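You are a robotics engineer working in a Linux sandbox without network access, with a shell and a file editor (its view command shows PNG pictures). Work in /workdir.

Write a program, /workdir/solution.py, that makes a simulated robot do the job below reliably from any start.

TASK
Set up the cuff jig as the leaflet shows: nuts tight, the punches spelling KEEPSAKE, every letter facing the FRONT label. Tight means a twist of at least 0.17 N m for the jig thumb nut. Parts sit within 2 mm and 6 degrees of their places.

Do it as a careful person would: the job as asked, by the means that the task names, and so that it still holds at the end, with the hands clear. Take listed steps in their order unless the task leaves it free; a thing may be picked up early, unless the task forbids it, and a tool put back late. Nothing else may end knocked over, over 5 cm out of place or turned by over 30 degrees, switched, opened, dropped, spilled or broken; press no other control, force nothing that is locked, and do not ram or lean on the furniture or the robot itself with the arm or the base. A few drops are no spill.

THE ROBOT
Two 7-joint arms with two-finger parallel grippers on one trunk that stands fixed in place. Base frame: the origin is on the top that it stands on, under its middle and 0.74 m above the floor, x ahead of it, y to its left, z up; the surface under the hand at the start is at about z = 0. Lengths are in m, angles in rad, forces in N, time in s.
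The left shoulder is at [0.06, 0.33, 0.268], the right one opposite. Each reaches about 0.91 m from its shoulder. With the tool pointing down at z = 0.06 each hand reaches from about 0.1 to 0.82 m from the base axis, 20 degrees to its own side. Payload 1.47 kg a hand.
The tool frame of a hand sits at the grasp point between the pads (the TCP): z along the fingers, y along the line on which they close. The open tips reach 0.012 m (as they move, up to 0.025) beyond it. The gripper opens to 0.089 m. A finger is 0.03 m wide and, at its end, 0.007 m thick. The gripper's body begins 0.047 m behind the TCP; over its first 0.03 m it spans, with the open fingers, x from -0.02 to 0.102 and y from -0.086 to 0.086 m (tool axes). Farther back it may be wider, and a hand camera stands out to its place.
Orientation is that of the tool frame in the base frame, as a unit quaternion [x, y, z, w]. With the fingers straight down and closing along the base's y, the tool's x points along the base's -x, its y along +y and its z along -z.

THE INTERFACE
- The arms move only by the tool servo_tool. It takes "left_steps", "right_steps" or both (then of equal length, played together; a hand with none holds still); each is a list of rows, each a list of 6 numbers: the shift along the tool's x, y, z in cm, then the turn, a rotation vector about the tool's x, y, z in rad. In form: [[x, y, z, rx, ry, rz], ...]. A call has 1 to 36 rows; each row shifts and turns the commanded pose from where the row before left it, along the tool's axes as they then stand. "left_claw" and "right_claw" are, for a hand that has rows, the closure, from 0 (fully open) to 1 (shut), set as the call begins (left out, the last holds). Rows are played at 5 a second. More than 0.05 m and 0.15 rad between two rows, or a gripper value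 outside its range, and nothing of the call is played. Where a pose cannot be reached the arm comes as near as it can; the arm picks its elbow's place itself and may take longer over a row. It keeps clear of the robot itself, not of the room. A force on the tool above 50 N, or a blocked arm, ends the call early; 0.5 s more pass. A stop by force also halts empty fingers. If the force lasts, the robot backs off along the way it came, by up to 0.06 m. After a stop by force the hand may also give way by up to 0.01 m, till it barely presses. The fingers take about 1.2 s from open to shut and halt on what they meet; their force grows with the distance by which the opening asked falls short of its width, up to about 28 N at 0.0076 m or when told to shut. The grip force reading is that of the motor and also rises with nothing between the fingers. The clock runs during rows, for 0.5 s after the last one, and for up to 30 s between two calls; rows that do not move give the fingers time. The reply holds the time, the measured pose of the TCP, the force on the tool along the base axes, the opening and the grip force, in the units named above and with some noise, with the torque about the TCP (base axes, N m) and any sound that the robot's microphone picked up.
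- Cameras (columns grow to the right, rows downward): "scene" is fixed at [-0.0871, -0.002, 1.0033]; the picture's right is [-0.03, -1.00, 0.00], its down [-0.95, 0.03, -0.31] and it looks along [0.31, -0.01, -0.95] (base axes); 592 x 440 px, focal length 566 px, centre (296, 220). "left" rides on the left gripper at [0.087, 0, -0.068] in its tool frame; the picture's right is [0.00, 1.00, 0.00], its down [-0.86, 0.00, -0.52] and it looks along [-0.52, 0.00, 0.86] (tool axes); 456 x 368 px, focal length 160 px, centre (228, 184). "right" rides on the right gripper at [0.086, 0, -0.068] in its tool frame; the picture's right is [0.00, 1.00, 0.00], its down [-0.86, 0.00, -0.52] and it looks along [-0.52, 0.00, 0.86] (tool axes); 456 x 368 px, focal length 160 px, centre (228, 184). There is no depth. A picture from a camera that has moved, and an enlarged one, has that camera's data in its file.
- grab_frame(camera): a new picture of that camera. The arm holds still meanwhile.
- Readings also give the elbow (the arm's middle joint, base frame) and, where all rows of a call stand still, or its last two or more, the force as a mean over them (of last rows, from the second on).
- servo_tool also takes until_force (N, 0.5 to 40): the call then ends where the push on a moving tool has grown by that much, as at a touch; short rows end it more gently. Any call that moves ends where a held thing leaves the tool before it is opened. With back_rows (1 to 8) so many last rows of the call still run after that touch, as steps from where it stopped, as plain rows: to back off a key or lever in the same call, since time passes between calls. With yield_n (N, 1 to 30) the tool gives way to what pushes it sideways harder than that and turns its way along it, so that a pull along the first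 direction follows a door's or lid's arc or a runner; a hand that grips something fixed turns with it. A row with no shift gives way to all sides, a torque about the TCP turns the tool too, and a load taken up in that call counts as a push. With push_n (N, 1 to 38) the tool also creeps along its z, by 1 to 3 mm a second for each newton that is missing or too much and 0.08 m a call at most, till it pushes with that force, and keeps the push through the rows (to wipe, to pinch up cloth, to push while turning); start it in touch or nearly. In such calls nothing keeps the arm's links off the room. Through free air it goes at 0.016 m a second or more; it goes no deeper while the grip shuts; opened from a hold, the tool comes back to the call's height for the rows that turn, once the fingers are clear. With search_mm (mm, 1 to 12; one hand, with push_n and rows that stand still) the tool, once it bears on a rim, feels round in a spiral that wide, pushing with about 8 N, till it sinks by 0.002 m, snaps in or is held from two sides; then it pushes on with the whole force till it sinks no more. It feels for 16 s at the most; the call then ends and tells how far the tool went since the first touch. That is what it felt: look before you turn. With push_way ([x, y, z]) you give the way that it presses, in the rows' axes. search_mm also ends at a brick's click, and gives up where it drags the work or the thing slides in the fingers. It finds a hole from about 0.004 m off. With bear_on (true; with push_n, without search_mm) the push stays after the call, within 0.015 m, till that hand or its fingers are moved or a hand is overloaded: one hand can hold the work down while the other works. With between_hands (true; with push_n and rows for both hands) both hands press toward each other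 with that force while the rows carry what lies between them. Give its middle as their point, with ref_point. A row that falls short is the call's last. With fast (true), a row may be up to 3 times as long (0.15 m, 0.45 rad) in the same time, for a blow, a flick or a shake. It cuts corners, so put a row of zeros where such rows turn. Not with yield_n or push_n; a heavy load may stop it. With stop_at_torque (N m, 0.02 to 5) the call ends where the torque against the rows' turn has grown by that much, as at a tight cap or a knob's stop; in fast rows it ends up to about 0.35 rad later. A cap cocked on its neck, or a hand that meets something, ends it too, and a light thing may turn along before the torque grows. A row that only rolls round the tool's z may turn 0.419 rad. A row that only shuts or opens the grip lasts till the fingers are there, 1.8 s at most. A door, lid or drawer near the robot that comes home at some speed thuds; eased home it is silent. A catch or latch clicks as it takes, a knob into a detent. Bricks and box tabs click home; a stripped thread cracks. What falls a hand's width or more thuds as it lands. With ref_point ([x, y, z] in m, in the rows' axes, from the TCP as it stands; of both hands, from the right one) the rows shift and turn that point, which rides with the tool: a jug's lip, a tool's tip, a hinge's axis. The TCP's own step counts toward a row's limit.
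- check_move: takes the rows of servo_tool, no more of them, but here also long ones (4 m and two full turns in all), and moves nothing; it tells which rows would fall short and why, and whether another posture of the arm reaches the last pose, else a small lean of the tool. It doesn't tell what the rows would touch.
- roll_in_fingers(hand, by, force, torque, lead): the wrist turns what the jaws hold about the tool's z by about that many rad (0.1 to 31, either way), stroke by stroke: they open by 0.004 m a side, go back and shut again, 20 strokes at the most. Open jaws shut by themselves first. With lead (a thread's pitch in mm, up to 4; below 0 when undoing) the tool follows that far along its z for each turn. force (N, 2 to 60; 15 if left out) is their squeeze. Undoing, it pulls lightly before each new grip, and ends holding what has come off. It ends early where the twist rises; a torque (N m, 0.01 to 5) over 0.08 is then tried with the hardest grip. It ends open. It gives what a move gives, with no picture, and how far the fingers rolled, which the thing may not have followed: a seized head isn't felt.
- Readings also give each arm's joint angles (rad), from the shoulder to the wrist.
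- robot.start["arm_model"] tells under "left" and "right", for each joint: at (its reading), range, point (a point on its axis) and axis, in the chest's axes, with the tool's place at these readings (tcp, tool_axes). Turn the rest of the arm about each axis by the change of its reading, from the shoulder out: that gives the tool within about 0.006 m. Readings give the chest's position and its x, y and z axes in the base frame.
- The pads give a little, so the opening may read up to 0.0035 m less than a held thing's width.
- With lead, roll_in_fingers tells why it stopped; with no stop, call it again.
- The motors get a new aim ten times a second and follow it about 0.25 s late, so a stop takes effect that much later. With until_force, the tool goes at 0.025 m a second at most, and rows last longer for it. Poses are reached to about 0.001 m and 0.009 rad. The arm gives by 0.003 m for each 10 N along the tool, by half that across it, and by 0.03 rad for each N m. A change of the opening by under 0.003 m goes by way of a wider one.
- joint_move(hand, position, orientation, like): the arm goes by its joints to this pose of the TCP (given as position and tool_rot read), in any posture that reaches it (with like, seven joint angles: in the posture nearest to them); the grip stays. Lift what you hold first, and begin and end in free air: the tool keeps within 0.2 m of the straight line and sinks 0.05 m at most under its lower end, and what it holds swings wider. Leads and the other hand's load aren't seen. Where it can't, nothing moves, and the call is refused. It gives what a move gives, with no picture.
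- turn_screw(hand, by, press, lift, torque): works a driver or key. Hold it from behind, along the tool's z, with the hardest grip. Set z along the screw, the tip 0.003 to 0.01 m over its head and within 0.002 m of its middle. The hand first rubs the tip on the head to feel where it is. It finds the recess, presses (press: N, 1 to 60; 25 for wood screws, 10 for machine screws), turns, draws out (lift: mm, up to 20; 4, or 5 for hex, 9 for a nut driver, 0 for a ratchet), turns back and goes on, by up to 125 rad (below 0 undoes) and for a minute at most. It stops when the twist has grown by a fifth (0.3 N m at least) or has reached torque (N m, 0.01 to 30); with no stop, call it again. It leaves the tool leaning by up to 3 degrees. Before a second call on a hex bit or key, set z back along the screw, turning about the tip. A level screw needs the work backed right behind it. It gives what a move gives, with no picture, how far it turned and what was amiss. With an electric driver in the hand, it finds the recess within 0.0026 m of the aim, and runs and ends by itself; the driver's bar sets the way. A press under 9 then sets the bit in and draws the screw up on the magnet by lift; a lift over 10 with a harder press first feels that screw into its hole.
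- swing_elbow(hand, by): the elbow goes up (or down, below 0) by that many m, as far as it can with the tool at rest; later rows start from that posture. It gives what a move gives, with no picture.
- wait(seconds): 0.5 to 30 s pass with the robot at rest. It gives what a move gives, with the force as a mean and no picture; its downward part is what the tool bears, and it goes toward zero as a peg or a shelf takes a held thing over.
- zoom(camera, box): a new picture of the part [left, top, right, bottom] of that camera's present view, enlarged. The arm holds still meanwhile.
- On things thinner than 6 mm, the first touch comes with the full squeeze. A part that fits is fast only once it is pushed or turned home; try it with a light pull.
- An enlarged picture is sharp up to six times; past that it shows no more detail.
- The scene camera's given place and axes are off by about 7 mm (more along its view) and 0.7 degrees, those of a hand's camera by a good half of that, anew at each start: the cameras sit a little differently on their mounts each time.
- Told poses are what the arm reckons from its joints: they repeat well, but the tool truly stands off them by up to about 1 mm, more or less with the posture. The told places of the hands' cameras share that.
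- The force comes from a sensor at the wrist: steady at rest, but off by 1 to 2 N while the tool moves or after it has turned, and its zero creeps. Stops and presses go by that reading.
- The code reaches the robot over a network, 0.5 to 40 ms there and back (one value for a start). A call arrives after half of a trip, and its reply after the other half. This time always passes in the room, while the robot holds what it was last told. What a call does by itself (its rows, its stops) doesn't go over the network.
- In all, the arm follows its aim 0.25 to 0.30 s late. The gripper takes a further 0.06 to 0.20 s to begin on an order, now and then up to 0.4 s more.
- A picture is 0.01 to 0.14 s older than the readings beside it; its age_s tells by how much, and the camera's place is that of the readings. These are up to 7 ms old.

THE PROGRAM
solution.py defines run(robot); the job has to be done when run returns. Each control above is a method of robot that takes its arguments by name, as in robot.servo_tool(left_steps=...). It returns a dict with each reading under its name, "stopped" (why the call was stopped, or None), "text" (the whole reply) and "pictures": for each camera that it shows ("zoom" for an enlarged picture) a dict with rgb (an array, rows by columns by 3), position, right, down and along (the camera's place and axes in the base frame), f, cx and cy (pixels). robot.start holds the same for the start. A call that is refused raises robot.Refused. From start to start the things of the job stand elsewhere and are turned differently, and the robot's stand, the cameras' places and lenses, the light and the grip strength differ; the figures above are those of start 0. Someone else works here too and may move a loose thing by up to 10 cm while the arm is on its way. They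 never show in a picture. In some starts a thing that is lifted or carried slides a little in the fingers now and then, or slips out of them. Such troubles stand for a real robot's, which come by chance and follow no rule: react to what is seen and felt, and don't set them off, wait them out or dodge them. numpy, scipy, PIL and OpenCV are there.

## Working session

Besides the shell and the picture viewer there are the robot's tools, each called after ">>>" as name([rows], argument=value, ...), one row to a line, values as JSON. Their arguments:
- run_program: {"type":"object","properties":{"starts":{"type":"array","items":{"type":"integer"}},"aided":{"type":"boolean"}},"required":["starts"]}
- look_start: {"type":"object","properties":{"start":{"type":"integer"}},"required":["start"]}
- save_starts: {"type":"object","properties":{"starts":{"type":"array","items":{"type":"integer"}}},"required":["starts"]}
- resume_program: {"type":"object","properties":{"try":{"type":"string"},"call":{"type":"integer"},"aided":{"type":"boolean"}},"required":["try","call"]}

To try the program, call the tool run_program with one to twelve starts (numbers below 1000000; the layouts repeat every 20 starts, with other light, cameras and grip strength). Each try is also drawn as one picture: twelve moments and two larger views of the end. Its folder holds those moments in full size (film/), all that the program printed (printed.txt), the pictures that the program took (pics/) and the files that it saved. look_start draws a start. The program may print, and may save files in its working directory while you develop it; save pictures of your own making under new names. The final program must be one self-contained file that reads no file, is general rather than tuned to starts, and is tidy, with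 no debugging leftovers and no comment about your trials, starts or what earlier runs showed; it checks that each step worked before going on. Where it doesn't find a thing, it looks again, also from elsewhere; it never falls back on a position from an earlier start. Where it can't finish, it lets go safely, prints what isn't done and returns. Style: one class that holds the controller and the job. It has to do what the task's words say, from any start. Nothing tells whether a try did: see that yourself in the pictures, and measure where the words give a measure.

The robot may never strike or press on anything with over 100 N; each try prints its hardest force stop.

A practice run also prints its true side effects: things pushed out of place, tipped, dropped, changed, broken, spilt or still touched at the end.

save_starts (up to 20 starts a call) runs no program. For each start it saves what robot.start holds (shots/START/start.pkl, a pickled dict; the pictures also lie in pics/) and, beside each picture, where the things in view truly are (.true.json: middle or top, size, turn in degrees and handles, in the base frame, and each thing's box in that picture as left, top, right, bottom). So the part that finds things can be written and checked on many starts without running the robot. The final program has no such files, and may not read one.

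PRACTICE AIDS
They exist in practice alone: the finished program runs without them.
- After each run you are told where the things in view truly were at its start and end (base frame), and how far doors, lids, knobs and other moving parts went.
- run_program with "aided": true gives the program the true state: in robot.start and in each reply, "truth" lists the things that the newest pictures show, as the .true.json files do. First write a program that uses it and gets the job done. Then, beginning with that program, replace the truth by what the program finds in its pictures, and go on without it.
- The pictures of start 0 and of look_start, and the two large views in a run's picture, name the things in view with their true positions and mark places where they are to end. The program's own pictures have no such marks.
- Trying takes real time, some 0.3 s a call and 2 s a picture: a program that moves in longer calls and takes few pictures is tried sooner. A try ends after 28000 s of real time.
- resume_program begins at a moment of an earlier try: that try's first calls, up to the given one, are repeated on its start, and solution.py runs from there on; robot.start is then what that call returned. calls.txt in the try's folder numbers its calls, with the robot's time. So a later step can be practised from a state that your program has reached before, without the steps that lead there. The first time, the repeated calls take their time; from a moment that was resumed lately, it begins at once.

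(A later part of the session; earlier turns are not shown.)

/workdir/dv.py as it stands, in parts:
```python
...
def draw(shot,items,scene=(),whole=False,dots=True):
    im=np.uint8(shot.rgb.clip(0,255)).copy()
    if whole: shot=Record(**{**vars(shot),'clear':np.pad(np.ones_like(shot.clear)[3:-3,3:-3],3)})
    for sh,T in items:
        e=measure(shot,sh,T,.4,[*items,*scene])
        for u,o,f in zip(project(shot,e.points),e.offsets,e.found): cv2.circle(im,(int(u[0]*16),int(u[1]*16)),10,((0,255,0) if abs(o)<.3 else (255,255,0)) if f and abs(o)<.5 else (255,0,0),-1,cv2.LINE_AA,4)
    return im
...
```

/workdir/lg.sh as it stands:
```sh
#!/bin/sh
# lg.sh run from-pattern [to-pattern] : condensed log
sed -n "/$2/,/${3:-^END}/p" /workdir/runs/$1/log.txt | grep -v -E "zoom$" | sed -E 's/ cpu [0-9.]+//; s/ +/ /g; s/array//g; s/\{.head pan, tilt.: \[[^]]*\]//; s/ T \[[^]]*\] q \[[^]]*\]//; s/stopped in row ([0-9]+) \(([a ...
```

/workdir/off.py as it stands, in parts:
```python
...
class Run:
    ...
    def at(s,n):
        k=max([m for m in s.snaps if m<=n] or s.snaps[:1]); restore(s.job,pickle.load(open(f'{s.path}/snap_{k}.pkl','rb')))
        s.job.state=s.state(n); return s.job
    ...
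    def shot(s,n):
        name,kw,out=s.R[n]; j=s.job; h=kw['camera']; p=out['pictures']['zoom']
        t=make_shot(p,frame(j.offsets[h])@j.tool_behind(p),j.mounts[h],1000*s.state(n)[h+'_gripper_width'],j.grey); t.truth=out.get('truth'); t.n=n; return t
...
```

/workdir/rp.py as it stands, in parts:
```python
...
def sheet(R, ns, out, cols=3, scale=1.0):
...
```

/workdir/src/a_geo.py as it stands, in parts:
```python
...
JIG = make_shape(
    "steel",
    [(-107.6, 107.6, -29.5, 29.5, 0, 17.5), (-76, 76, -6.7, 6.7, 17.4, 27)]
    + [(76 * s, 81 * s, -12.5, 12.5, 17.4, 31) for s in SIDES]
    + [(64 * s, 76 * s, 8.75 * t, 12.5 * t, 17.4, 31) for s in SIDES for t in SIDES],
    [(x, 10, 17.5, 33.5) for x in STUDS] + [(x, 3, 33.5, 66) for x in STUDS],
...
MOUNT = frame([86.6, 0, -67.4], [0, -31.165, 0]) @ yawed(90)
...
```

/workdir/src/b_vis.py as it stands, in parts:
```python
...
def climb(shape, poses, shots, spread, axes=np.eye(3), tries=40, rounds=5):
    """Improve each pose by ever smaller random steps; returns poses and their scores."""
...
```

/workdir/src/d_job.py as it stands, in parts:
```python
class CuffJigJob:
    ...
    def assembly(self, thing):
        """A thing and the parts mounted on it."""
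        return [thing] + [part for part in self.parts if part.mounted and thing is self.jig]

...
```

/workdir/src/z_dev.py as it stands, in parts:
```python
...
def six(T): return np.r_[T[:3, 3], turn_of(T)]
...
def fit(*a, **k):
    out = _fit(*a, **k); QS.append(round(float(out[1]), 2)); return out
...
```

```bash
cd /workdir && ./lg.sh 013_start10 '>> mount left nut' | cut -c1-200 | head -120; cat dv.py; df -h /workdir | tail -1; du -sh runs
```

```text
>> mount left nut call 150
 plan left nut -> ('grasp', ([ 0. , 5.7, 23.6, 119.3, 119.3, -15.7]), 'jig', ([ -92., 0., 67., -0., -0., -150.])) 
 . 151 joint r t 279.6 [ 241. -289. 117.2 -173.1 -15. -0.1] w 88.7 F [1.0, 0.2, 0.4] 
 . 152 servo r t 281.2 [ 240.8 -289.1 117.2 -173.1 -15. -0.1] w 31.9 F [0.6, 0.1, 0.5] 
 . 153 servo r t 282.4 [ 240.7 -288.5 69.9 -172.5 -15.2 -0.1] w 31.9 F [0.7, -0.1, 0.3] 
 track left nut -> None [0.01] 
 pick left nut -> False 
 . 155 servo r t 284.3 [ 240.5 -289. 69.1 -172.6 -15.1 0.1] w 88.4 F [0.6, 0.1, 0.4] 
>> locate left nut call 155
 . 156 servo r t 285.3 [ 240.5 -288.9 116.9 -172.6 -15. 0.1] w 88.4 F [0.3, 0.5, 0.4] 
 . 157 joint r t 288.3 [ 279. -279.7 148.8 73. 0. 0.2] w 88.4 F [0.1, -0.2, -0.2] 
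 . 159 joint r t 291.5 [ 278.9 -279.6 148.6 -166.9 -0.1 0.2] w 88.4 F [0.3, 0.0, 0.6] 
 . 161 joint r t 294.7 [ 279.2 -279.4 148.3 -46.9 0. 0.1] w 88.4 F [-0.4, -0.7, -0.4] 
 recognise left nut -> [ 228.2 -363.8 23.8 -50.4 -13.1 -143.4] [0.62, 0.55, 0.57] ERR [5.2 4.2 8.8] tilt 0/38.7
 . 163 joint r t 301.2 [ 280.7 -374.1 158.7 48.6 -0.1 -0. ] w 88.4 F [-0.1, -0.4, -0.5] 
 . 165 joint r t 304.4 [ 280.7 -374.1 158.6 168.5 -0.1 0. ] w 88.4 F [0.6, 0.1, 0.3] 
 . 167 joint r t 307.5 [ 280.7 -373.9 158.4 -71.4 0. -0. ] w 88.4 F [0.0, 0.0, -0.2] 
 recognise left nut -> [ 223.4 -371.8 5.7 -17. -19. -82.1] [0.64, 0.63] ERR [ 0.4 -3.8 -9.3] tilt 0/23.3
 seated left nut -> False [344.2 23.3 -68.6 1.4 -23.3 6.6]
>> mount left nut call 168
 plan left nut -> None 
 plan left nut -> None 
 . 169 servo r t 311.9 [ 280.7 -374.3 250.1 -71.4 -0. 0.2] w 88.4 F [0.1, -0.3, -0.3] 
END 311.9 [('left nut', np.False_), ('right nut', False), ('punch 1 (K)', False), ('punch 2 (E)', False), ('punch 3 (E)', False), ('punch 4 (P)', False), ('punch 5 (S)', False), ('punch 6 (A)', False)
import pickle,glob,time,sys,os
exec(open('/workdir/src/a_geo.py').read()+open('/workdir/src/b_vis.py').read())
np.set_printoptions(precision=2,suppress=True,linewidth=170)
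def told(d):
    T=np.eye(4);T[:3,:3]=Rotation.from_matrix(np.c_[d['right'],d['down'],d['along']]).as_matrix();T[:3,3]=np.array(d['position'])*1000
    return T@inv(MOUNT)
def load(f,mount=MOUNT,grey=1):
    d=pickle.load(open(f,'rb'));s=make_shot(d,told(d),mount,d['state']['right_gripper_width']*1000,grey);s.truth=d.get('truth');s.name=f;return s
def six(T): return np.r_[T[:3,3],turn_of(T)]
def draw(shot,items,scene=(),whole=False,dots=True):
    im=np.uint8(shot.rgb.clip(0,255)).copy()
    if whole: shot=Record(**{**vars(shot),'clear':np.pad(np.ones_like(shot.clear)[3:-3,3:-3],3)})
    for sh,T in items:
        e=measure(shot,sh,T,.4,[*items,*scene])
        for u,o,f in zip(project(shot,e.points),e.offsets,e.found): cv2.circle(im,(int(u[0]*16),int(u[1]*16)),10,((0,255,0) if abs(o)<.3 else (255,255,0)) if f and abs(o)<.5 else (255,0,0),-1,cv2.LINE_AA,4)
    return im
def sheet(out,ims,cols=4):
    ims=[np.uint8(np.dstack([i]*3)*255) if i.ndim==2 else i for i in ims]
    while len(ims)%cols:ims.append(ims[0]*0)
    cv2.imwrite(out,np.vstack([np.hstack(ims[i:i+cols]) for i in range(0,len(ims),cols)])[...,::-1])
/dev/vda        252G  3.0G   79G   4% /
1.6G	runs
```

```bash
cd /workdir && ./lg.sh 013_start12 '>> mount punch 1' | grep -v -E "joint r" | cut -c1-210 | head -150
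```

```text
>> mount punch 1 (K) call 336
 plan punch 1 (K) -> ('grasp', ([ -0. , -0. , 39.8, -127.3, 127.3, 0. ]), 'guide bar', ([-49., 0., 20., 0., 0., 0.])) 
 . 338 servo r t 898.4 [299.5 145.1 125.2 -0.2 0.2 0.1] w 18.9 F [2.7, 3.5, -8.6] 
 . 339 servo r t 899.1 [299.3 144.4 118.4 -0.2 -0.1 -0.2] w 18.9 F [2.8, 3.6, -8.7] 
 track punch 1 (K) -> [299.6 145. 47.3 -0.2 0. -90.2] [0.93] ERR [-0.4 -0. 0.3] tilt 0/0.2
 . 341 servo r t 900.0 [299.7 145.7 111.2 -0.2 0.2 -0.1] w 18.9 F [2.4, 3.3, -8.1] 
 settle -> None [-0. 0.6 0.1 0. 0.1 -0. ]
 . 342 servo r t 901.9 [299.8 144.4 87.6 -0.2 0.3 -0. ] w 18.9 F [-0.1, 0.1, 0.0] 
 . 343 servo r t 903.9 [299.8 144.5 87.6 -0.2 0.3 -0. ] w 10.0 F [0.0, 0.3, 0.3] 
 pick punch 1 (K) -> True 
 . 344 servo r t 905.0 [299.8 144. 115.5 -0.2 0.3 -0. ] w 10.0 F [-0.2, -0.2, -0.5] 
 . 345 servo r t 908.0 [299.4 29. 150.3 -0.1 -0.2 -0.3] w 10.0 F [0.2, 0.1, -0.2] 
 carry punch 1 (K) -> None 
 track guide bar -> [299.3 -20.4 50.5 0. 0. -90.3] [0.89] ERR [-0.7 0.6 -1.5] tilt 0/0.0
 sight punch 1 (K) -> [299.5 28.6 70.5 0. 0. -90.3] slid [-0. 0. 0.2 -0. 0.2 0. ] ERR [-0.4 -0.2 -0.1] tilt 0/0.3
 . 347 servo r t 909.1 [299.5 28.8 139. -0.1 -0.3 0.5] w 10.0 F [0.0, 0.1, -0.6] 
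 . 348 servo r t 909.9 [298.9 28.5 139.8 -0.1 -0.1 -0.2] w 10.0 F [0.1, 0.1, -0.6] 
 settle -> None [-0.4 -0. -0.2 -0.3 0.1 0.2]
 track guide bar -> [299.4 -20.5 50.5 0. 0. -90.2] [0.96] ERR [-0.6 0.5 -1.5] tilt 0/0.0
 sight punch 1 (K) -> [299.6 28.5 70.5 0. 0. -90.2] slid [-1.2 0. 7.1 -0. -4.3 0. ] ERR [ 1.2 0.4 -6.7] tilt 0/4.2
 . 350 servo r t 911.0 [301.4 28.6 147.8 -0.5 4. 0.2] w 10.0 F [-0.1, 0.0, -0.5] 
 settle -> None [-0.3 0.2 0.8 0.2 -0.1 -0.3]
 track guide bar -> [299.3 -20.6 50.5 0. 0. -90.2] [0.95] ERR [-0.7 0.4 -1.5] tilt 0/0.0
 sight punch 1 (K) -> [299.4 28.4 70.5 0. 0. -90.2] slid [-0.1 0. -0.1 -0. -0.3 0. ] ERR [ 0.4 -0.1 -6.6] tilt 4/0.4
 . 352 servo r t 912.0 [302.3 27.6 146.6 0. 4.4 0. ] w 10.0 F [-0.2, -0.2, -0.7] 
 settle -> None [ 0.6 -0.7 -0.3 -0. 0. 0.2]
 . 353 servo r t 915.4 [303. 28.4 117. 0. 3.7 0.1] w 10.0 F [2.7, 0.9, 0.0] TOUCH 12
 lower [ 301.7 28.3 117.9 -0.3 -175.7 -0. ] -> -0.8772224924272507 
 put punch 1 (K) -> True 
 . 354 servo r t 916.3 [302.4 28. 117.1 -0.1 4.1 -0.2] w 19.2 F [0.2, -0.3, 0.1] 
 . 355 servo r t 917.5 [302.2 27.5 152.6 -0.1 4.1 -0.1] w 19.2 F [0.3, 0.2, 0.2] 
 track punch 1 (K) -> [300.9 28.5 69.6 0.6 -1.1 -89.9] [0.96] ERR [ 1.9 -0.5 -2.4] tilt 0/1.1
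 seated punch 1 (K) -> True [-0. 1.6 -0.9 1.1 -0.3 0. ]
 seated punch 1 (K) -> True [-0. 1.6 -0.9 1.1 -0.3 0. ]
>> mount punch 2 (E) call 356
 plan punch 2 (E) -> ('grasp', ([ 10. , -0. , 39.8, -180. , 0. , 0. ]), 'guide bar', ([-35., 0., 20., 0., 0., 0.])) 
 . 357 servo r t 918.7 [302.7 27.9 161.1 -0. 4.1 -0.1] w 19.2 F [0.2, -0.1, 0.1] 
 . 359 servo r t 925.6 [359.2 134.7 161.6 87.9 -0.1 0.2] w 19.2 F [-1.8, -2.3, 6.5] 
 . 360 servo r t 926.8 [359. 135.5 117.6 87.9 -0.1 0.2] w 19.2 F [-1.8, -2.4, 6.5] 
 track punch 2 (E) -> [359.8 145.4 46.7 0.2 -0.3 -91.6] [0.98] ERR [-0.2 0.4 -0.3] tilt 0/0.3
 . 362 servo r t 927.6 [359.5 135.7 110.6 88.4 0.1 -0.4] w 19.2 F [-1.9, -2.6, 6.4] 
 settle -> None [ 0.3 0.2 0.1 -0. -0.1 -0.1]
 . 363 servo r t 929.5 [359.9 135.5 86.9 88.4 0.1 -0.4] w 19.2 F [0.2, -0.1, 0.1] 
 . 364 servo r t 931.5 [359.8 135.4 86.7 88.4 0.2 -0.3] w 10.0 F [-0.1, 0.0, 0.2] 
 pick punch 2 (E) -> True 
 . 365 servo r t 932.6 [359.7 135.8 115.3 88.4 -0. -0.3] w 10.0 F [0.2, 0.1, -0.4] 
 . 366 servo r t 936.3 [299.5 4.4 149. 89.9 0.1 -0.1] w 10.0 F [0.0, -0.2, -0.4] 
 carry punch 2 (E) -> None 
 track guide bar -> [299.2 -21.2 50.4 0. 0. -90.1] [0.78] ERR [-0.8 -0.2 -1.6] tilt 0/0.0
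 sight punch 2 (E) -> [299.3 13.8 70.5 0. 0. -90.1] slid [-0.2 0. -0. -0. -0. 0. ] ERR [-0.5 0.6 -0.2] tilt 0/0.1
 . 368 servo r t 937.3 [299.3 3.5 140.1 89.9 0.1 -0.1] w 10.0 F [-0.1, 0.1, -0.4] 
 settle -> None [ 0. -0.1 0.5 -0.1 -0.1 -0. ]
 track guide bar -> [298.9 -19.9 50.5 0. 0. -90.2] [0.82] ERR [-1.1 1.1 -1.5] tilt 0/0.0
 sight punch 2 (E) -> [299. 15.1 70.5 0. 0. -90.2] slid [-0.1 0. 0.1 -0. 0.2 0. ] ERR [-0.7 0.8 -0.2] tilt 0/0.2
 . 370 servo r t 938.4 [299.3 5.1 139.6 89.9 -0.3 0.2] w 10.0 F [0.3, -0.2, -0.5] 
 settle -> None [ 0.3 0.5 -0.2 0.1 0.2 0.1]
 . 371 servo r t 941.6 [299.5 4.5 111.6 89.9 -0.3 0.2] w 10.0 F [0.0, 0.0, 0.3] TOUCH 12
 lower [ 299. 4.6 110.8 -127. 127.3 0.2] -> 0.8415191822992512 
 put punch 2 (E) -> True 
 . 372 servo r t 943.1 [299.4 4.5 111.6 89.9 -0.3 0.2] w 19.2 F [-0.1, 0.1, 0.2] 
 . 373 servo r t 944.2 [298.6 4.8 146.4 89.9 -0.2 0.1] w 19.2 F [-0.1, -0.2, 0.0] 
 track punch 2 (E) -> [299.4 15.2 71.4 0.5 -0.1 -90.4] [0.96] ERR [ 0.4 0.2 -0.6] tilt 0/0.4
 seated punch 2 (E) -> True [-0.7 0. 0.9 0.4 0.2 -0.4]
 seated punch 2 (E) -> True [-0.7 0. 0.9 0.4 0.2 -0.4]
>> mount punch 3 (E) call 374
 plan punch 3 (E) -> ('grasp', ([ 10. , -0. , 39.8, -180. , 0. , 0. ]), 'guide bar', ([-21., 0., 20., 0., 0., 0.])) 
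 . 375 servo r t 945.5 [299.4 5.1 162.3 89.9 -0.2 0.1] w 19.2 F [-0.1, 0.3, 0.1] 
 . 377 servo r t 947.9 [359. 169.5 161.8 88.1 0.6 0.1] w 19.2 F [-0.1, -0.2, -0.1] 
 . 378 servo r t 949.0 [359.2 169.5 118.4 87.6 0.6 0.2] w 19.2 F [0.0, 0.1, 0.0] 
 track punch 3 (E) -> [359.6 179. 46.5 -0.2 -0.3 -90.7] [0.97] ERR [-0.4 0. -0.5] tilt 0/0.4
 . 380 servo r t 949.8 [359.5 169. 109.8 89.4 0.3 -0.3] w 19.2 F [-0.1, 0.0, -0.1] 
 settle -> None [ 0.1 -0.3 -0.6 0. -0.2 0.1]
 . 381 servo r t 951.8 [359.7 169.4 86.5 89.4 0.5 0.2] w 19.2 F [-0.1, 0.0, 0.2] 
 . 382 servo r t 953.8 [359.6 169.4 86.4 89.4 0.5 0.2] w 10.0 F [0.0, 0.1, 0.1] 
 pick punch 3 (E) -> True 
 . 383 servo r t 954.9 [359.6 169.5 114.4 89.4 0.6 0.1] w 10.0 F [-0.2, 0.2, -0.7] 
 . 384 servo r t 960.1 [299.6 -9.5 147.8 90.2 -0.5 -0. ] w 10.0 F [-0.2, 0.0, -0.6] 
 carry punch 3 (E) -> None 
 track guide bar -> [299.3 -20.8 50.5 0. 0. -90. ] [0.78] ERR [-0.7 0.2 -1.5] tilt 0/0.0
 sight punch 3 (E) -> [299.3 0.2 70.5 0. 0. -90. ] slid [-0.5 -0. -0.1 0. -0.6 0. ] ERR [-0.4 0.3 0. ] tilt 1/1.1
 . 386 servo r t 961.1 [299.3 -10.1 139.6 89.7 0.6 -0.2] w 10.0 F [-0.2, -0.1, -0.3] 
 settle -> None [ 0. -0.2 0.2 -0. -0.2 -0.3]
 track guide bar -> [299.1 -21.1 50.4 0. 0. -90. ] [1.0] ERR [-0.9 -0.1 -1.6] tilt 0/0.0
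 sight punch 3 (E) -> [299.1 -0.1 70.5 0. 0. -90. ] slid [-0.1 -0. 0.2 -0. 0.2 -0. ] ERR [-0.5 1. -0.5] tilt 0/0.3
 settle -> None [ 0.2 0.3 0.1 -0.2 -0.2 -0.4]
 . 388 servo r t 964.6 [299.3 -9.8 111.4 89.7 0.5 -0.2] w 10.0 F [-0.1, 1.2, 0.0] TOUCH 12
 lower [ 299.1 -10.4 110.5 127.1 -127.1 0.4] -> 0.8572424003454557 
 put punch 3 (E) -> True 
 . 389 servo r t 965.8 [299.3 -10.2 111.3 89.7 0.5 -0.2] w 19.2 F [0.3, -0.1, -0.2] 
 . 390 servo r t 966.9 [299.4 -10.1 146.6 89.7 0.4 -0.2] w 19.2 F [0.4, 0.0, -0.3] 
 track punch 3 (E) -> [299.6 0.6 71.3 0.2 -0.3 -90.4] [0.98] ERR [-0.4 0.6 -0.7] tilt 0/0.3
 seated punch 3 (E) -> True [-0.1 0.2 0.8 0.3 -0.1 -0.4]
 seated punch 3 (E) -> True [-0.1 0.2 0.8 0.3 -0.1 -0.4]
>> mount punch 4 (P) call 391
 plan punch 4 (P) -> ('grasp', ([ 10. , -0. , 39.8, -180. , 0. , 0. ]), 'guide bar', ([-7., 0., 20., 0., 0., 0.])) 
 . 392 servo r t 968.5 [299.6 -10.5 162. 89.7 0.5 -0.2] w 19.2 F [0.1, 0.1, -0.5] 
 . 394 servo r t 970.8 [299.1 169.4 161.6 88.5 0.2 -0. ] w 19.2 F [0.2, -0.1, -0.2] 
 . 395 servo r t 972.0 [299.6 169.1 119. 88.5 -0.1 0.4] w 19.2 F [0.4, 0.1, -0.4] 
 track punch 4 (P) -> [299.6 179.1 46.8 0.2 0.2 -91. ] [0.85] ERR [-0.4 0.1 -0.2] tilt 0/0.2
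 . 397 servo r t 972.8 [298.9 168.9 110.2 89.1 -0.5 0. ] w 19.2 F [0.2, -0.2, 0.1] 
 settle -> None [-0.5 -0. -0.4 0.2 0. 0.1]
 . 398 servo r t 974.6 [299.7 168.9 86.9 89.1 -0.5 0. ] w 19.2 F [0.0, 0.1, -0.2] 
 . 399 servo r t 976.3 [299.8 168.9 86.7 89.1 -0.5 0. ] w 10.0 F [-0.1, 0.1, -0.3] 
 pick punch 4 (P) -> True 
 . 400 servo r t 977.5 [300. 168.8 115.1 89.1 -0.5 0. ] w 10.0 F [0.1, 0.0, -1.0] 
 . 401 servo r t 982.7 [299.1 -23.2 149.8 90.2 0.2 0.1] w 10.0 F [-0.2, 0.4, -0.6] 
 carry punch 4 (P) -> None 
 track guide bar -> [299.2 -20.9 50.4 0. 0. -89.9] [0.79] ERR [-0.8 0.1 -1.6] tilt 0/0.0
 sight punch 4 (P) -> [299.2 -13.9 70.5 0. 0. -89.9] slid [-0.2 0. -0.1 -0. 0.2 0. ] ERR [-0. -0.1 -0.3] tilt 1/0.4
 . 403 servo r t 983.8 [299.2 -24. 140.2 90.2 0.2 0.1] w 10.0 F [0.0, 0.3, -0.5] 
 settle -> None [-0. 0.3 0.8 -0.4 0.1 0. ]
 track guide bar -> [299.2 -21.1 50.4 0. 0. -90. ] [1.0] ERR [-0.8 -0.1 -1.6] tilt 0/0.0
 sight punch 4 (P) -> [299.2 -14.1 70.5 0. 0. -90. ] slid [-0.1 0. 0.1 -0. 0.2 0. ] ERR [ 0.1 0.1 -1. ] tilt 1/0.7
 settle -> None [-0.1 0.7 0.7 -0.7 0.1 0.2]
 . 405 servo r t 987.3 [299.5 -23.3 111.8 90.2 0.2 0. ] w 10.0 F [0.1, -0.1, 0.4] TOUCH 12
 lower [ 299.3 -24.7 110.5 -127. 127.1 0.5] -> 1.2874740076560727 
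 put punch 4 (P) -> True 
 . 406 servo r t 988.2 [299.5 -23.3 111.7 90.2 0.2 0. ] w 19.2 F [0.2, 0.1, 0.0] 
 . 407 servo r t 989.4 [299. -24.3 146.8 90.2 0.2 0. ] w 19.2 F [0.0, 0.1, -0.3] 
 track punch 4 (P) -> [299.4 -13.5 71.6 0.7 -0. -90.2] [1.0] ERR [-0.6 0.5 -0.4] tilt 0/0.6
 seated punch 4 (P) -> True [-0. 0.1 1.1 0.4 0.4 -0.2]
 seated punch 4 (P) -> True [-0. 0.1 1.1 0.4 0.4 -0.2]
>> mount punch 5 (S) call 408
 plan punch 5 (S) -> ('grasp', ([ 10. , -0. , 39.8, -180. , 0. , 0. ]), 'guide bar', ([ 7., 0., 20., 0., 0., 0.])) 
 . 409 servo r t 990.9 [299.6 -23.9 162.4 90.2 0. -0.2] w 19.2 F [0.2, 0.1, 0.0] 
 . 411 servo r t 995.7 [359.3 256.8 161.7 -87.7 -0.2 -0.5] w 19.2 F [-0.1, 0.1, -0.2] 
 . 412 servo r t 996.9 [359.4 257.4 118.6 -87.7 -0.2 -0.5] w 19.2 F [0.0, -0.1, -0.2] 
 track punch 5 (S) -> [359.5 247. 46.3 0.5 -0.3 91.6] [0.98] ERR [-0.5 -0. -0.7] tilt 0/0.5
 . 414 servo r t 997.9 [358.6 256.2 109.1 -88.2 0.6 0. ] w 19.2 F [0.0, -0.4, -0.7] 
 . 415 servo r t 998.6 [359.9 257.7 110.9 -88.4 0.6 0. ] w 19.2 F [0.0, 0.1, -0.3] 
 . 416 servo r t 999.4 [359.9 256.1 110.5 -88.3 0.4 -0.4] w 19.2 F [-0.2, 0.0, -0.4] 
 settle -> None [ 0.5 -0.5 0.3 -0.1 0.3 0.1]
 . 417 servo r t 1001.4 [358.8 256.6 85.4 -88.9 0.6 0. ] w 19.2 F [0.3, -0.1, 0.0] 
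 . 418 servo r t 1003.1 [358.8 256.7 85.4 -88.9 0.6 0. ] w 10.0 F [0.4, 0.0, -0.1] 
 pick punch 5 (S) -> True 
 . 419 servo r t 1004.3 [358.3 256.1 113.5 -88.9 0.6 0. ] w 10.0 F [0.1, 0.1, -0.5] 
 . 420 servo r t 1012.1 [300.4 -36.9 192.2 90.3 0.4 0.1] w 10.0 F [0.5, 0.1, -0.4] 
 . 421 servo r t 1013.2 [301.3 -37.6 149.9 90.4 0.4 0.1] w 10.0 F [0.1, -0.3, 0.0] 
 carry punch 5 (S) -> None 
 track guide bar -> [299.5 -21. 50.4 0. 0. -90. ] [0.9] ERR [-0.5 -0. -1.6] tilt 0/0.0
 sight punch 5 (S) -> [299.4 -28. 70.4 0. 0. -90. ] slid [-0.3 0. 0. -0. -0.5 0. ] ERR [ 0.1 0.4 -0.3] tilt 0/0.2
 . 423 servo r t 1014.3 [298.7 -38.3 138.2 89.9 0.4 0.1] w 10.0 F [0.0, 0.0, -0.6] 
 settle -> None [-0.8 -0.4 -0.4 0.1 0.1 -0.1]
 track guide bar -> [299.5 -21.2 50.4 0. 0. -90. ] [1.0] ERR [-0.5 -0.2 -1.6] tilt 0/0.0
 sight punch 5 (S) -> [299.5 -28.2 70.4 0. 0. -90. ] slid [-0.1 0. 0.1 -0. 0.2 -0. ] ERR [-0.4 0.8 -1.1] tilt 0/0.1
 settle -> None [-0.9 0. -0.5 -0.1 0.1 -0.1]
 . 425 servo r t 1017.9 [299.6 -37. 110.4 89.9 0.4 0.1] w 10.0 F [0.2, -0.3, 0.3] TOUCH 12
 lower [ 299.6 -38.3 109.7 127.1 -127.1 0.4] -> 0.7006276004073442 
 put punch 5 (S) -> True 
 . 426 servo r t 1019.0 [298.7 -37.7 110.4 89.9 0.4 0.1] w 19.2 F [0.3, -0.1, 0.0] 
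```

```bash
cd /workdir && ./lg.sh 013_start12 '>> mount punch 6' | grep -v -E "joint r" | cut -c1-180 | head -50; echo ======; ./lg.sh 013_start5 '>> mount punch 1' | grep -v -E "joint r|settle|carry|guide bar ->" | cut -c1-160 | sed -n 1,130p | grep -E "sight|mount|TOUCH|lower|seated|track"
```

```text
>> mount punch 6 (A) call 428
 plan punch 6 (A) -> ('grasp', ([ 10. , -0. , 39.8, -180. , 0. , 0. ]), 'guide bar', ([21., 0., 20., 0., 0., 0.])) 
 . 429 servo r t 1021.6 [299. -38.2 161.6 89.8 0.4 0.1] w 19.2 F [0.1, 0.0, -0.1] 
 . 431 servo r t 1024.2 [299.9 203.5 162.3 92.1 -0.1 0.2] w 19.2 F [0.0, -0.1, 0.0] 
 . 432 servo r t 1025.3 [299.6 202.5 118.6 92.6 -0. 0.2] w 19.2 F [0.1, -0.1, 0.2] 
 track punch 6 (A) -> [299.1 213.1 46.6 -0.6 -0.2 -88.4] [0.87] ERR [-0.9 0.1 -0.4] tilt 0/0.5
 . 434 servo r t 1026.2 [299.9 204.1 110.7 91.3 0.5 -0.2] w 19.2 F [0.0, -0.1, 0.0] 
 settle -> None [ 0.3 0.6 0.2 0. -0.4 -0.3]
 . 435 servo r t 1028.1 [299.2 202.2 85.7 91.6 0.7 0.4] w 19.2 F [-0.1, 0.0, 0.4] 
 . 436 servo r t 1030.1 [299.4 202.3 85.8 91.6 0.6 0.3] w 10.0 F [0.5, 0.2, 0.4] 
 pick punch 6 (A) -> True 
 . 437 servo r t 1031.2 [298.8 202.8 113.6 91.6 0.7 0.4] w 10.0 F [-0.1, 0.1, -0.8] 
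 . 438 servo r t 1036.4 [300.3 -51.6 148.3 90.2 -0.2 0.1] w 10.0 F [0.0, -0.1, -0.6] 
 carry punch 6 (A) -> None 
 track guide bar -> [299.3 -20.9 50.4 0. 0. -90.1] [0.9] ERR [-0.7 0.1 -1.6] tilt 0/0.0
 sight punch 6 (A) -> [299.2 -41.9 70.4 0. 0. -90.1] slid [ 0.1 0. 0.4 -0. 0.4 0. ] ERR [-0.8 -1.6 1.9] tilt 0/0.1
 . 440 servo r t 1037.5 [298.9 -51.8 138.5 89.7 -0.2 0.1] w 10.0 F [0.2, -0.1, -0.4] 
 settle -> None [-0.3 0.2 -0.3 -0.1 0.1 -0.2]
 track guide bar -> [299.2 -20.6 50.5 0. 0. -90. ] [0.88] ERR [-0.8 0.4 -1.5] tilt 0/0.0
 sight punch 6 (A) -> [299.2 -41.6 70.4 0. 0. -90. ] slid [-0.1 0. -0. 0. 0.3 0. ] ERR [-0.1 -0.6 2.1] tilt 0/0.5
 settle -> None [-0.3 0.3 -0.2 -0.5 0.1 -0.3]
 . 442 servo r t 1040.0 [299. -52.6 121.4 89.7 -0.1 0.1] w 10.0 F [0.1, -1.4, -0.4] TOUCH 9
 . 443 servo r t 1041.6 [299. -52.5 113.4 89.8 0. 0.2] w 10.0 F [-0.4, -1.4, 0.4] TOUCH 5
 lower [ 299.2 -52.1 109.7 -126.9 126.9 0.8] -> 3.6674384703388654 
 put punch 6 (A) -> True 
 . 444 servo r t 1042.6 [299.4 -51.1 113.7 89.7 -0.3 -0.3] w 19.2 F [-0.1, 0.1, 0.1] 
 . 445 servo r t 1043.7 [298.9 -51.6 148.5 89.8 -0.4 -0.2] w 19.2 F [-0.2, 0.2, 0.1] 
 track punch 6 (A) -> [299.1 -43. 74. 0.9 -0. -90.3] [1.0] ERR [ 0.1 -1. 2. ] tilt 0/0.8
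 seated punch 6 (A) -> False [ 1.5 -0.3 3.5 0.6 0.6 -0.3]
>> review call 446
 . 447 servo r t 1045.6 [299. -51.5 148.8 89.7 -0.3 -0.3] w 88.4 F [-0.1, 0.1, 0.2] 
>> locate jig call 447
 recognise jig -> [299. -20.5 8.1 -0. 0. -90. ] [0.68] ERR [ 0. -0.5 -0.4] tilt 0/0.0
 recognise guide bar -> [299.1 -20.6 51.1 -0. -0. -90. ] [('chamfer', 0.0), 0.66, 0.36] ERR [-0.9 0.4 -0.9] tilt 0/0.1
 seated guide bar -> True [ 0.1 0.1 -1. 0. -0.1 0. ]
 recognise left nut -> [298.9 71.9 68.1 0. -0. 121.8] [0.91, 0.49] ERR [-1.1 -0.1 -0.9] tilt 0/0.0
 seated left nut -> True [ -0.4 -0.2 -7. 0. 0. -148.2]
 recognise right nut -> [ 298.9 -112.3 68.6 -0. -0. -98.6] [0.87, 0.53] ERR [-0.1 -0.3 -0.4] tilt 0/0.0
 seated right nut -> True [-0.2 -0.1 -6.5 0. -0. -8.6]
 recognise punch 1 (K) -> [300.3 29.3 71.6 3. -0.8 -87.2] ['K0.93', 0.64, 0.58] ERR [ 1.3 0.3 -0.4] tilt 0/2.8
>> locate punch 1 (K) call 462
 recognise punch 1 (K) -> [298.9 28.2 71.4 -0.6 -0.3 -90.2] ['K0.94', 0.94, 0.95, 0.94, 0.78, 0.78, 0.78, 0.77, 0.78, 0.78] ERR [-0.1 -0.8 -0.6] tilt 0/0.6
 seated punch 1 (K) -> True [ 0.2 -0.2 0.3 -0.2 -0.5 -0.2]
 recognise punch 2 (E) -> [299. 14.5 71.6 0.1 -0. -89.1] ['E0.90', 0.76, 0.66] ERR [-0. -0.5 -0.4] tilt 0/0.1
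 seated punch 2 (E) -> True [-0.1 -0.2 0.5 0. 0.1 0.9]
 recognise punch 3 (E) -> [299.8 0.3 71.7 0.7 -0.2 -88.6] ['E0.89', 0.79, 0.68] ERR [-0.2 0.3 -0.3] tilt 0/0.7
 seated punch 3 (E) -> True [0.2 0.6 0.6 0.6 0.4 1.4]
 recognise punch 4 (P) -> [299.3 -13.7 71.5 0.4 0. -89.7] ['P0.92', 0.85, 0.67] ERR [-0.7 0.3 -0.5] tilt 0/0.4
 seated punch 4 (P) -> True [0.2 0.2 0.4 0.3 0.3 0.4]
 recognise punch 5 (S) -> [299.2 -27.9 71.7 -0.2 0.3 90.8] ['S0.86', 0.85, 0.66] ERR [ 0.2 0.1 -0.3] tilt 0/0.3
======
>> mount punch 1 (K) call 316
 track punch 1 (K) -> [199.8 94.9 47.4 -0.5 0.3 -90.5] [0.98] ERR [-0.2 -0.1 0.4] tilt 0/0.5
 sight punch 1 (K) -> [200.4 -20. 71.5 -0.2 -0.2 -89.9] slid [-0.3 0. -0.2 -0. 0.3 0. ] ERR [ 0. 0.4 -0.1] tilt 1/0.4
 sight punch 1 (K) -> [200.4 -20.7 71.5 -0.2 -0.2 -90. ] slid [-0.3 0. -0.1 -0. -0.5 0. ] ERR [0.1 0.1 0.1] tilt 1/0.8
 . 341 servo r t 860.3 [200.1 -19.6 111.8 -89.9 -0.2 -0. ] w 10.1 F [-0.2, -0.2, 0.7] TOUCH 12
 lower [ 200.4 -20.2 111.1 -127.2 -127.3 0. ] -> 0.7046550748506917 
 track punch 1 (K) -> [200.4 -20.4 72.2 -0.3 0. -90.1] [1.0] ERR [-0.6 -0.4 0.2] tilt 0/0.2
 seated punch 1 (K) -> True [-0.1 0. 0.7 -0.2 0.1 -0.3]
 seated punch 1 (K) -> True [-0.1 0. 0.7 -0.2 0.1 -0.3]
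>> mount punch 2 (E) call 344
 track punch 2 (E) -> [260.1 95.4 47.3 -0.8 -1. -90.1] [0.9] ERR [0.1 0.4 0.3] tilt 0/1.2
 sight punch 2 (E) -> [200.1 -35.1 71.5 -0.2 -0.2 -89.9] slid [-0.4 -0. -0.2 0. -0.8 -0. ] ERR [-0.5 0.6 0.3] tilt 1/0.5
 sight punch 2 (E) -> [200.2 -34.8 71.5 -0.2 -0.2 -89.8] slid [-0. -0. 0.3 0. -0.3 -0. ] ERR [-0. 0.6 -0. ] tilt 1/0.4
 lower [ 200.2 -44.2 111.3 126.8 -126.4 1.5] -> 0.1825715218316617 
 track punch 2 (E) -> [200.3 -33.8 71.8 0.2 -0.4 -89.8] [0.98] ERR [-0.7 0.2 -0.2] tilt 0/0.4
 seated punch 2 (E) -> True [-0.7 -0.1 0.3 0.4 0.1 -0. ]
 seated punch 2 (E) -> True [-0.7 -0.1 0.3 0.4 0.1 -0. ]
>> mount punch 3 (E) call 361
 track punch 3 (E) -> [260.2 129.3 47.2 -0.2 -0.8 -90. ] [0.93] ERR [0.2 0.3 0.2] tilt 0/0.8
 sight punch 3 (E) -> [200.2 -49.5 71.6 -0.2 -0.2 -89.9] slid [-0.2 0. 0.1 -0. -0.4 0. ] ERR [-0. 0.7 -0. ] tilt 0/0.2
 sight punch 3 (E) -> [200.4 -49.1 71.6 -0.2 -0.2 -90. ] slid [-0. 0. 0.1 -0. 0. 0. ] ERR [-0.4 0.9 -0.4] tilt 0/0.4
 . 376 servo r t 909.3 [200.5 -58.2 111.6 90.2 0.7 -0.1] w 10.1 F [-0.1, 0.9, 0.7] TOUCH 12
 lower [ 200.5 -58.9 111.3 126.9 -127. 0.7] -> 0.2816246991369411 
 track punch 3 (E) -> [200.8 -48.6 71.9 0.4 -0. -89.7] [0.96] ERR [-0.2 0.4 -0.1] tilt 0/0.4
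 seated punch 3 (E) -> True [0.1 0.3 0.3 0.3 0.5 0.1]
 seated punch 3 (E) -> True [0.1 0.3 0.3 0.3 0.5 0.1]
>> mount punch 4 (P) call 379
 track punch 4 (P) -> [199.9 129.2 47.4 -0.5 -0.5 -91.1] [0.98] ERR [-0.1 0.2 0.4] tilt 0/0.6
 sight punch 4 (P) -> [200.2 -62.5 71.7 -0.2 -0.2 -90. ] slid [-0. -0. -0. -0. 0.2 -0. ] ERR [ 0.2 -0. -0.1] tilt 0/0.0
 sight punch 4 (P) -> [200.4 -62.5 71.7 -0.2 -0.2 -90. ] slid [ -1.5 -0. 0.3 0. -17. -0. ] ERR [-0.1 -2.1 0.1] tilt 0/17.6
 sight punch 4 (P) -> [200.6 -62.4 71.7 -0.2 -0.2 -89.8] slid [-0.8 -0. -0.5 0. -0.6 -0. ] ERR [-0.4 -1.2 0.7] tilt 12/0.6
 . 399 servo r t 937.1 [200.5 -80.9 132.4 -89.9 17.6 0.3] w 10.1 F [-0.4, -0.2, 0.2] TOUCH 4
 lower [ 200.7 -81.5 107.3 -117.8 -118.2 -17.8] -> 25.07414914543429 
 sight punch 4 (P) -> [200.3 -62.7 71.7 -0.2 -0.2 -89.5] slid [-0.4 -0. -0.2 0. -0.2 -0. ] ERR [ 0.4 -0.3 0.9] tilt 9/0.6
 . 402 servo r t 939.3 [200.9 -80.3 132.7 -89.4 17.1 0.3] w 10.1 F [0.0, -0.2, 0.0] TOUCH 4
 lower [ 200.6 -81.4 107.2 -117.3 -118.4 -18. ] -> 25.47347360311045 
 sight punch 4 (P) -> [200.3 -63. 71.7 -0.2 -0.2 -90. ] slid [-3.7 -0. 4. -0. -2. -0. ] ERR [-0.3 -2.5 -4.4] tilt 9/2.4
 sight punch 4 (P) -> [200.7 -62.1 71.7 -0.2 -0.2 -90.2] slid [ 0.3 -0. 0.3 -0. 0.5 -0. ] ERR [ 0.1 -1.1 -4.6] tilt 10/0.2
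 . 409 servo r t 944.6 [202.1 -78.7 132. -90.1 19.3 0.2] w 10.1 F [0.0, -1.1, 0.2] TOUCH 6
 . 410 servo r t 945.6 [202.2 -78.6 132. -90.1 19.5 0.3] w 10.1 F [0.0, -0.7, 0.5] TOUCH 2
 lower [ 200.7 -80. 111.8 -117.3 -116.8 -19.5] -> 20.17878144355427 
 sight punch 4 (P) -> [201. -61.9 71.7 -0.2 -0.2 -90. ] slid [-5.9 0. 7.8 0. -0.3 0. ] ERR [ -0.3 -3.3 -13.6] tilt 6/0.6
 track rack -> [229.9 146.5 8.4 -0. 0. -89.8] [0.88] 
 sight punch 4 (P) -> [ 199.9 129.4 47.4 -0. -0. -179.8] slid [ 1.8 0. 4.9 -0. 3.6 -0. ] ERR [ 0.4 -0.2 -18. ] tilt 6/3.8
 track rack -> None [0.4] 
 sight punch 4 (P) -> None slid [ 2.6 -0. -7.8 0. -1.1 -0. ] ERR [-1. -0.1 -9.9] tilt 2/1.2
 track rack -> [229.8 146.5 8. 0. 0. -89.9] [0.6] 
 sight punch 4 (P) -> [ 199.8 129.4 47. -0. 0. -179.9] slid [ 0. 0. -0.1 0. -0.2 0. ] ERR [-0.3 -0.1 -9.9] tilt 3/0.4
```

```bash
cd /workdir && grep -n -E "zoom|sight|>> mount" runs/013_start5/log.txt | sed -n '/mount punch 4/,+12p' | cut -c1-120; grep -n -E "zoom|sight|>> mount" runs/013_start12/log.txt | sed -n '/mount punch 6/,+8p' | cut -c1-100
cat > t1.py <<'E'
exec(open('off.py').read())
ims=[]
for run,ns in (('013_start5',(393,395,397)),('013_start12',(346,349,439,441,422))):
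    r=Run('runs/'+run)
    for n in ns:
        if r.R[n][0]!='zoom': print(n,'no'); continue
        r.at(n); s=r.shot(n); im=np.uint8(s.rgb.clip(0,255)).copy(); cv2.putText(im,'%d f=%d'%(n,s.f),(5,20),0,.7,(255,0,0),2); ims.append(im)
sheet('v/a.png',ims,3)
E
python3 t1.py
```

```text
573:>> mount punch 4 (P) call 379
579:     . 384 zoom
589:     . 390 zoom
591:   sight punch 4 (P) -> [200.2 -62.5  71.7  -0.2  -0.2 -90. ]  slid [-0.  -0.  -0.  -0.   0.2 -0. ] ERR [ 0.2 -0.  -
595:     . 393 zoom
597:   sight punch 4 (P) -> [200.4 -62.5  71.7  -0.2  -0.2 -90. ]  slid [ -1.5  -0.    0.3   0.  -17.   -0. ] ERR [-0.1 
601:     . 396 zoom
603:   sight punch 4 (P) -> [200.6 -62.4  71.7  -0.2  -0.2 -89.8]  slid [-0.8 -0.  -0.5  0.  -0.6 -0. ] ERR [-0.4 -1.2  
610:     . 401 zoom
612:   sight punch 4 (P) -> [200.3 -62.7  71.7  -0.2  -0.2 -89.5]  slid [-0.4 -0.  -0.2  0.  -0.2 -0. ] ERR [ 0.4 -0.3  
617:     . 404 zoom
619:   sight punch 4 (P) -> [200.3 -63.   71.7  -0.2  -0.2 -90. ]  slid [-3.7 -0.   4.  -0.  -2.  -0. ] ERR [-0.3 -2.5 -
623:     . 407 zoom
684:>> mount punch 4 (P) call 436
690:     . 441 zoom
702:     . 449 zoom
704:   sight punch 4 (P) -> [200.7 -62.3  71.7  -0.2  -0.2 -90.1]  slid [-0.1  0.  -0.   0.   0.1  0. ] ERR [ 0.1 -1.7 -
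707:     . 451 zoom
709:   sight punch 4 (P) -> [200.2 -63.2  71.6  -0.2  -0.2 -90. ]  slid [-6.3 -0.   5.7 -0.   6.9 -0. ] ERR [ 0.1  4.2 -
712:     . 453 zoom
714:   sight punch 4 (P) -> [200.2 -62.9  71.7  -0.2  -0.2 -90. ]  slid [ 0.1 -0.  -0.1  0.  -0.  -0. ] ERR [-0.4  5.6 -
722:     . 458 zoom
729:     . 461 zoom
731:     . 463 zoom
733:     . 465 zoom
736:     . 467 zoom
663:>> mount punch 6 (A) call 428
669:     . 433 zoom
679:     . 439 zoom
681:   sight punch 6 (A) -> [299.2 -41.9  70.4   0.    0.  -90.1]  slid [ 0.1  0.   0.4 -0.   0.4  0
684:     . 441 zoom
686:   sight punch 6 (A) -> [299.2 -41.6  70.4   0.    0.  -90. ]  slid [-0.1  0.  -0.   0.   0.3  0
694:     . 446 zoom
701:     . 449 zoom
703:     . 451 zoom
395 no
397 no
```

View /workdir/v/a.png

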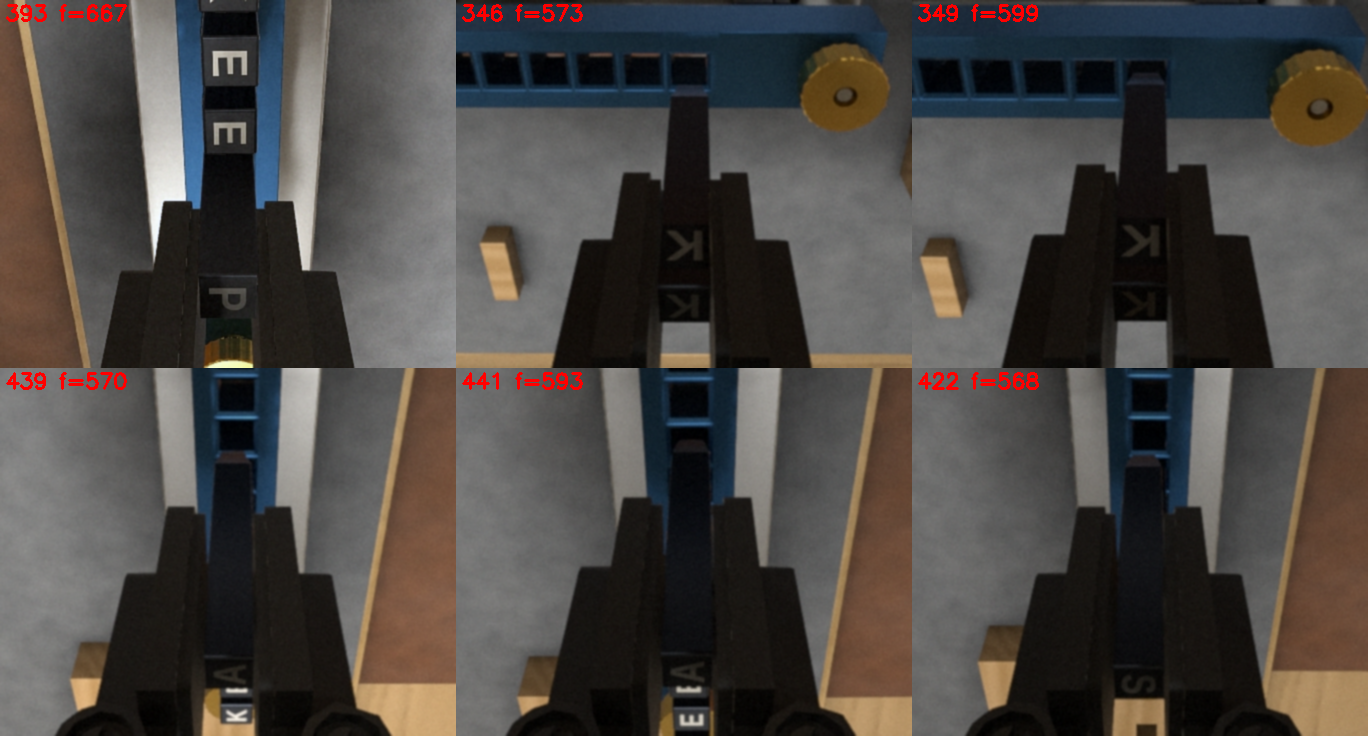

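```bash
cd /workdir && for r in runs/0{04,05,06,07,08,09,10,11,12,13}_*; do grep -H -E "^ +sight" $r/log.txt 2>/dev/null | sed -E 's/ +/ /g; s/-> (\[[^]]*\]|None)//; s/cpu.*//; s/runs.//; s/.log.txt//' | python3 -c "
import sys,re,numpy as np
for l in sys.stdin:
    m=re.findall(r'\[([^]]*)\]',l)
    try:
        v=[np.array(x.replace(',',' ').split(),float) for x in m]
    except: continue
    s=[x for x in v if len(x)==6]; e=[x for x in v if len(x)==3]
    if s and (abs(s[-1]).max()>1.5 or (e and abs(e[-1]).max()>1.6)): print(l.strip()[:170])
"; done | grep -v "013_start5.*punch 4" | head -60; cat runs/0*/log.txt | grep -c -E "^ +carry"
```

```text
008_start1: sight guide bar  [0.92, 0.86, 0.92, 0.95] slid [-0.1 0. 0.1 0. 0.1 -0. ] ERR [-1.7 -0.5 0.1] tilt 91/90.2
008_start1: sight guide bar  slid [ 5. -0. 0.5 -0. -2.2 0. ] ERR [ 0.4 -0.4 3.2] tilt 0/2.2
008_start10: sight guide bar  slid [-1.7 -0. 0.5 -0. 0.2 -0. ] ERR [-0.3 1.3 0.6] tilt 179/0.3
008_start10: sight guide bar  [0.55, 0.61, 0.54, 0.59] slid [-10.4 0.1 0.9 0. -0. 0.1] ERR [ 0.7 -0.9 16.7] tilt 90/90.2
008_start10: sight guide bar  [0.61, 0.89, 0.57, 0.58] slid [-6.7 -0. 0.9 -0. -0.3 -0.2] ERR [ 0.2 0. -0.8] tilt 90/90.3
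008_start10: sight guide bar  slid [ 0.6 0. 1.9 0. -0.1 0.1] ERR [ 0.1 -1. 0.1] tilt 1/0.3
013_start12: sight blank  slid [ 8.2 -0. -0.3 -0. -2.8 -0. ] ERR [-0.6 9.1 -1.4] tilt 1/3.1
013_start12: sight blank  slid [-8.5 -0. 2.7 -0. 0.3 0. ] ERR [-0.4 -0.4 -0.7] tilt 0/0.2
013_start12: sight punch 1 (K)  slid [-1.2 0. 7.1 -0. -4.3 0. ] ERR [ 1.2 0.4 -6.7] tilt 0/4.2
013_start12: sight punch 1 (K)  slid [-0.1 0. -0.1 -0. -0.3 0. ] ERR [ 0.4 -0.1 -6.6] tilt 4/0.4
013_start12: sight punch 6 (A)  slid [ 0.1 0. 0.4 -0. 0.4 0. ] ERR [-0.8 -1.6 1.9] tilt 0/0.1
013_start12: sight punch 6 (A)  slid [-0.1 0. -0. 0. 0.3 0. ] ERR [-0.1 -0.6 2.1] tilt 0/0.5
013_start15: sight guide bar  slid [ 0.8 0. 0.1 0. -0.1 0. ] ERR [ 0. 0.2 -1.8] tilt 1/0.4
013_start17: sight blank  slid [-0. 0. -0.2 0. 1. 0. ] ERR [-0.9 -1.8 -0.2] tilt 1/0.9
013_start5: sight guide bar  slid [ 0. 0. 7.9 0. -0.8 -0.1] ERR [-0.1 0.3 -0.2] tilt 0/0.9
72
```

```bash
cd /workdir && grep -h -B8 "calibrate" runs/013_start{0,1,3,15,17}/log.txt | grep -E "calibrate|zoom" | cut -c1-150 | tr '\n' ' ' | sed 's/cpu [0-9.]*/\n/g; s/  */ /g'
cat > t1.py <<'E'
exec(open('off.py').read())
ims=[]
for run,ns in (('013_start0',(225,227,229)),('013_start1',(239,241,243))):
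    r=Run('runs/'+run)
    for n in ns:
        j=r.at(n); j.mounts['left']=MOUNT; s=r.shot(n); pose=j.jig.pose
        members = [(thing.shape, inv(pose) @ thing.pose) for thing in j.assembly(j.jig)]
        found, scores = climb(JIG, np.array([pose] * 16), [s], np.array([6, 6, 5, 0, 0, 1.5]), tries=60)
        guess, quality = fit(members, found[scores.argmax()], [s], (9, 9, 9, 0.7, 0.7, 3))
        print(n,six(pose),six(guess),quality,scores.max(), fit(members,pose,[s],(9, 9, 9, 0.7, 0.7, 3))[1])
        ims.append(draw(s,[(sh,guess@p) for sh,p in members]))
sheet('v/a.png',ims,3)
E
python3 t1.py
```

```text
 . 7 zoom . 9 zoom . 11 zoom . 13 zoom calibrate -> True [0.71, 0.67, 0.65, 0.7] [0.4 3.7 5. ] ERR [-0.3 -0.2 -0.2] tilt 0/0.0 
 . 225 zoom . 227 zoom . 229 zoom calibrate -> False [0.65, 0.73, 0.31] 
 . 7 zoom . 9 zoom . 11 zoom . 13 zoom calibrate -> True [0.67, 0.69, 0.63, 0.17] [-3.3 0.6 -2.2] ERR [ 0.4 -0.3 -0.4] tilt 0/0.0 
 . 239 zoom . 241 zoom . 243 zoom . 245 zoom calibrate -> False [0.73, 0.3, 0.4, 0.68] 
 . 7 zoom . 9 zoom . 11 zoom . 13 zoom calibrate -> True [0.67, 0.66, 0.57, 0.27] [-1.8 0.3 2.5] ERR [-0.1 0.2 -0.8] tilt 0/0.0 
 . 469 zoom . 471 zoom . 473 zoom calibrate -> False [0.22, 0.73, 0.27] 
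 . 7 zoom . 9 zoom . 11 zoom . 13 zoom calibrate -> True [0.51, 0.59, 0.6, 0.56] [ 0.3 -0.9 -2.3] ERR [-0.4 -0.1 -0.4] tilt 0/0.0 
 . 223 zoom . 225 zoom . 227 zoom calibrate -> False [0.3, 0.77, 0.26] 
 . 7 zoom . 9 zoom . 11 zoom . 13 zoom calibrate -> True [0.67, 0.68, 0.62, 0.68] [-0.1 0.9 2.2] ERR [-0.1 -0.4 -1. ] tilt 0/0.0 
 . 228 zoom . 230 zoom . 232 zoom calibrate -> False [0.25, 0.67, 0.23] 
 225 [ 199.27 -120.61    7.74   -0.      0.    -90.05] [ 198.15 -119.29   13.69    0.46   -0.37  -90.22] 0.6485943775100401 0.41142330316183284 0.6445783132530121
227 [ 199.27 -120.61    7.74   -0.      0.    -90.05] [ 198.44 -121.73   13.52    0.51    0.33  -90.1 ] 0.7280966767371602 0.6110916064666576 0.7280966767371602
229 [ 199.27 -120.61    7.74   -0.      0.    -90.05] [ 202.05 -116.58    1.69   -0.78    0.37  -89.67] 0.3055555555555556 0.533287518212675 0.7463312368972747
239 [200.42 -70.02   8.2   -0.    -0.   -90.16] [194.77 -72.45   7.77  -0.51   0.16 -90.14] 0.7291666666666666 0.6762303560972214 0.19287833827893175
241 [200.42 -70.02   8.2   -0.    -0.   -90.16] [206.19 -68.46  -4.08  -0.76   0.67 -90.09] 0.297029702970297 0.3732291774715573 0.7425742574257426
243 [200.42 -70.02   8.2   -0.    -0.   -90.16] [204.89 -54.36   8.69   1.06   0.27 -90.05] 0.40173410404624277 0.5863107178326965 0.6776119402985075
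```

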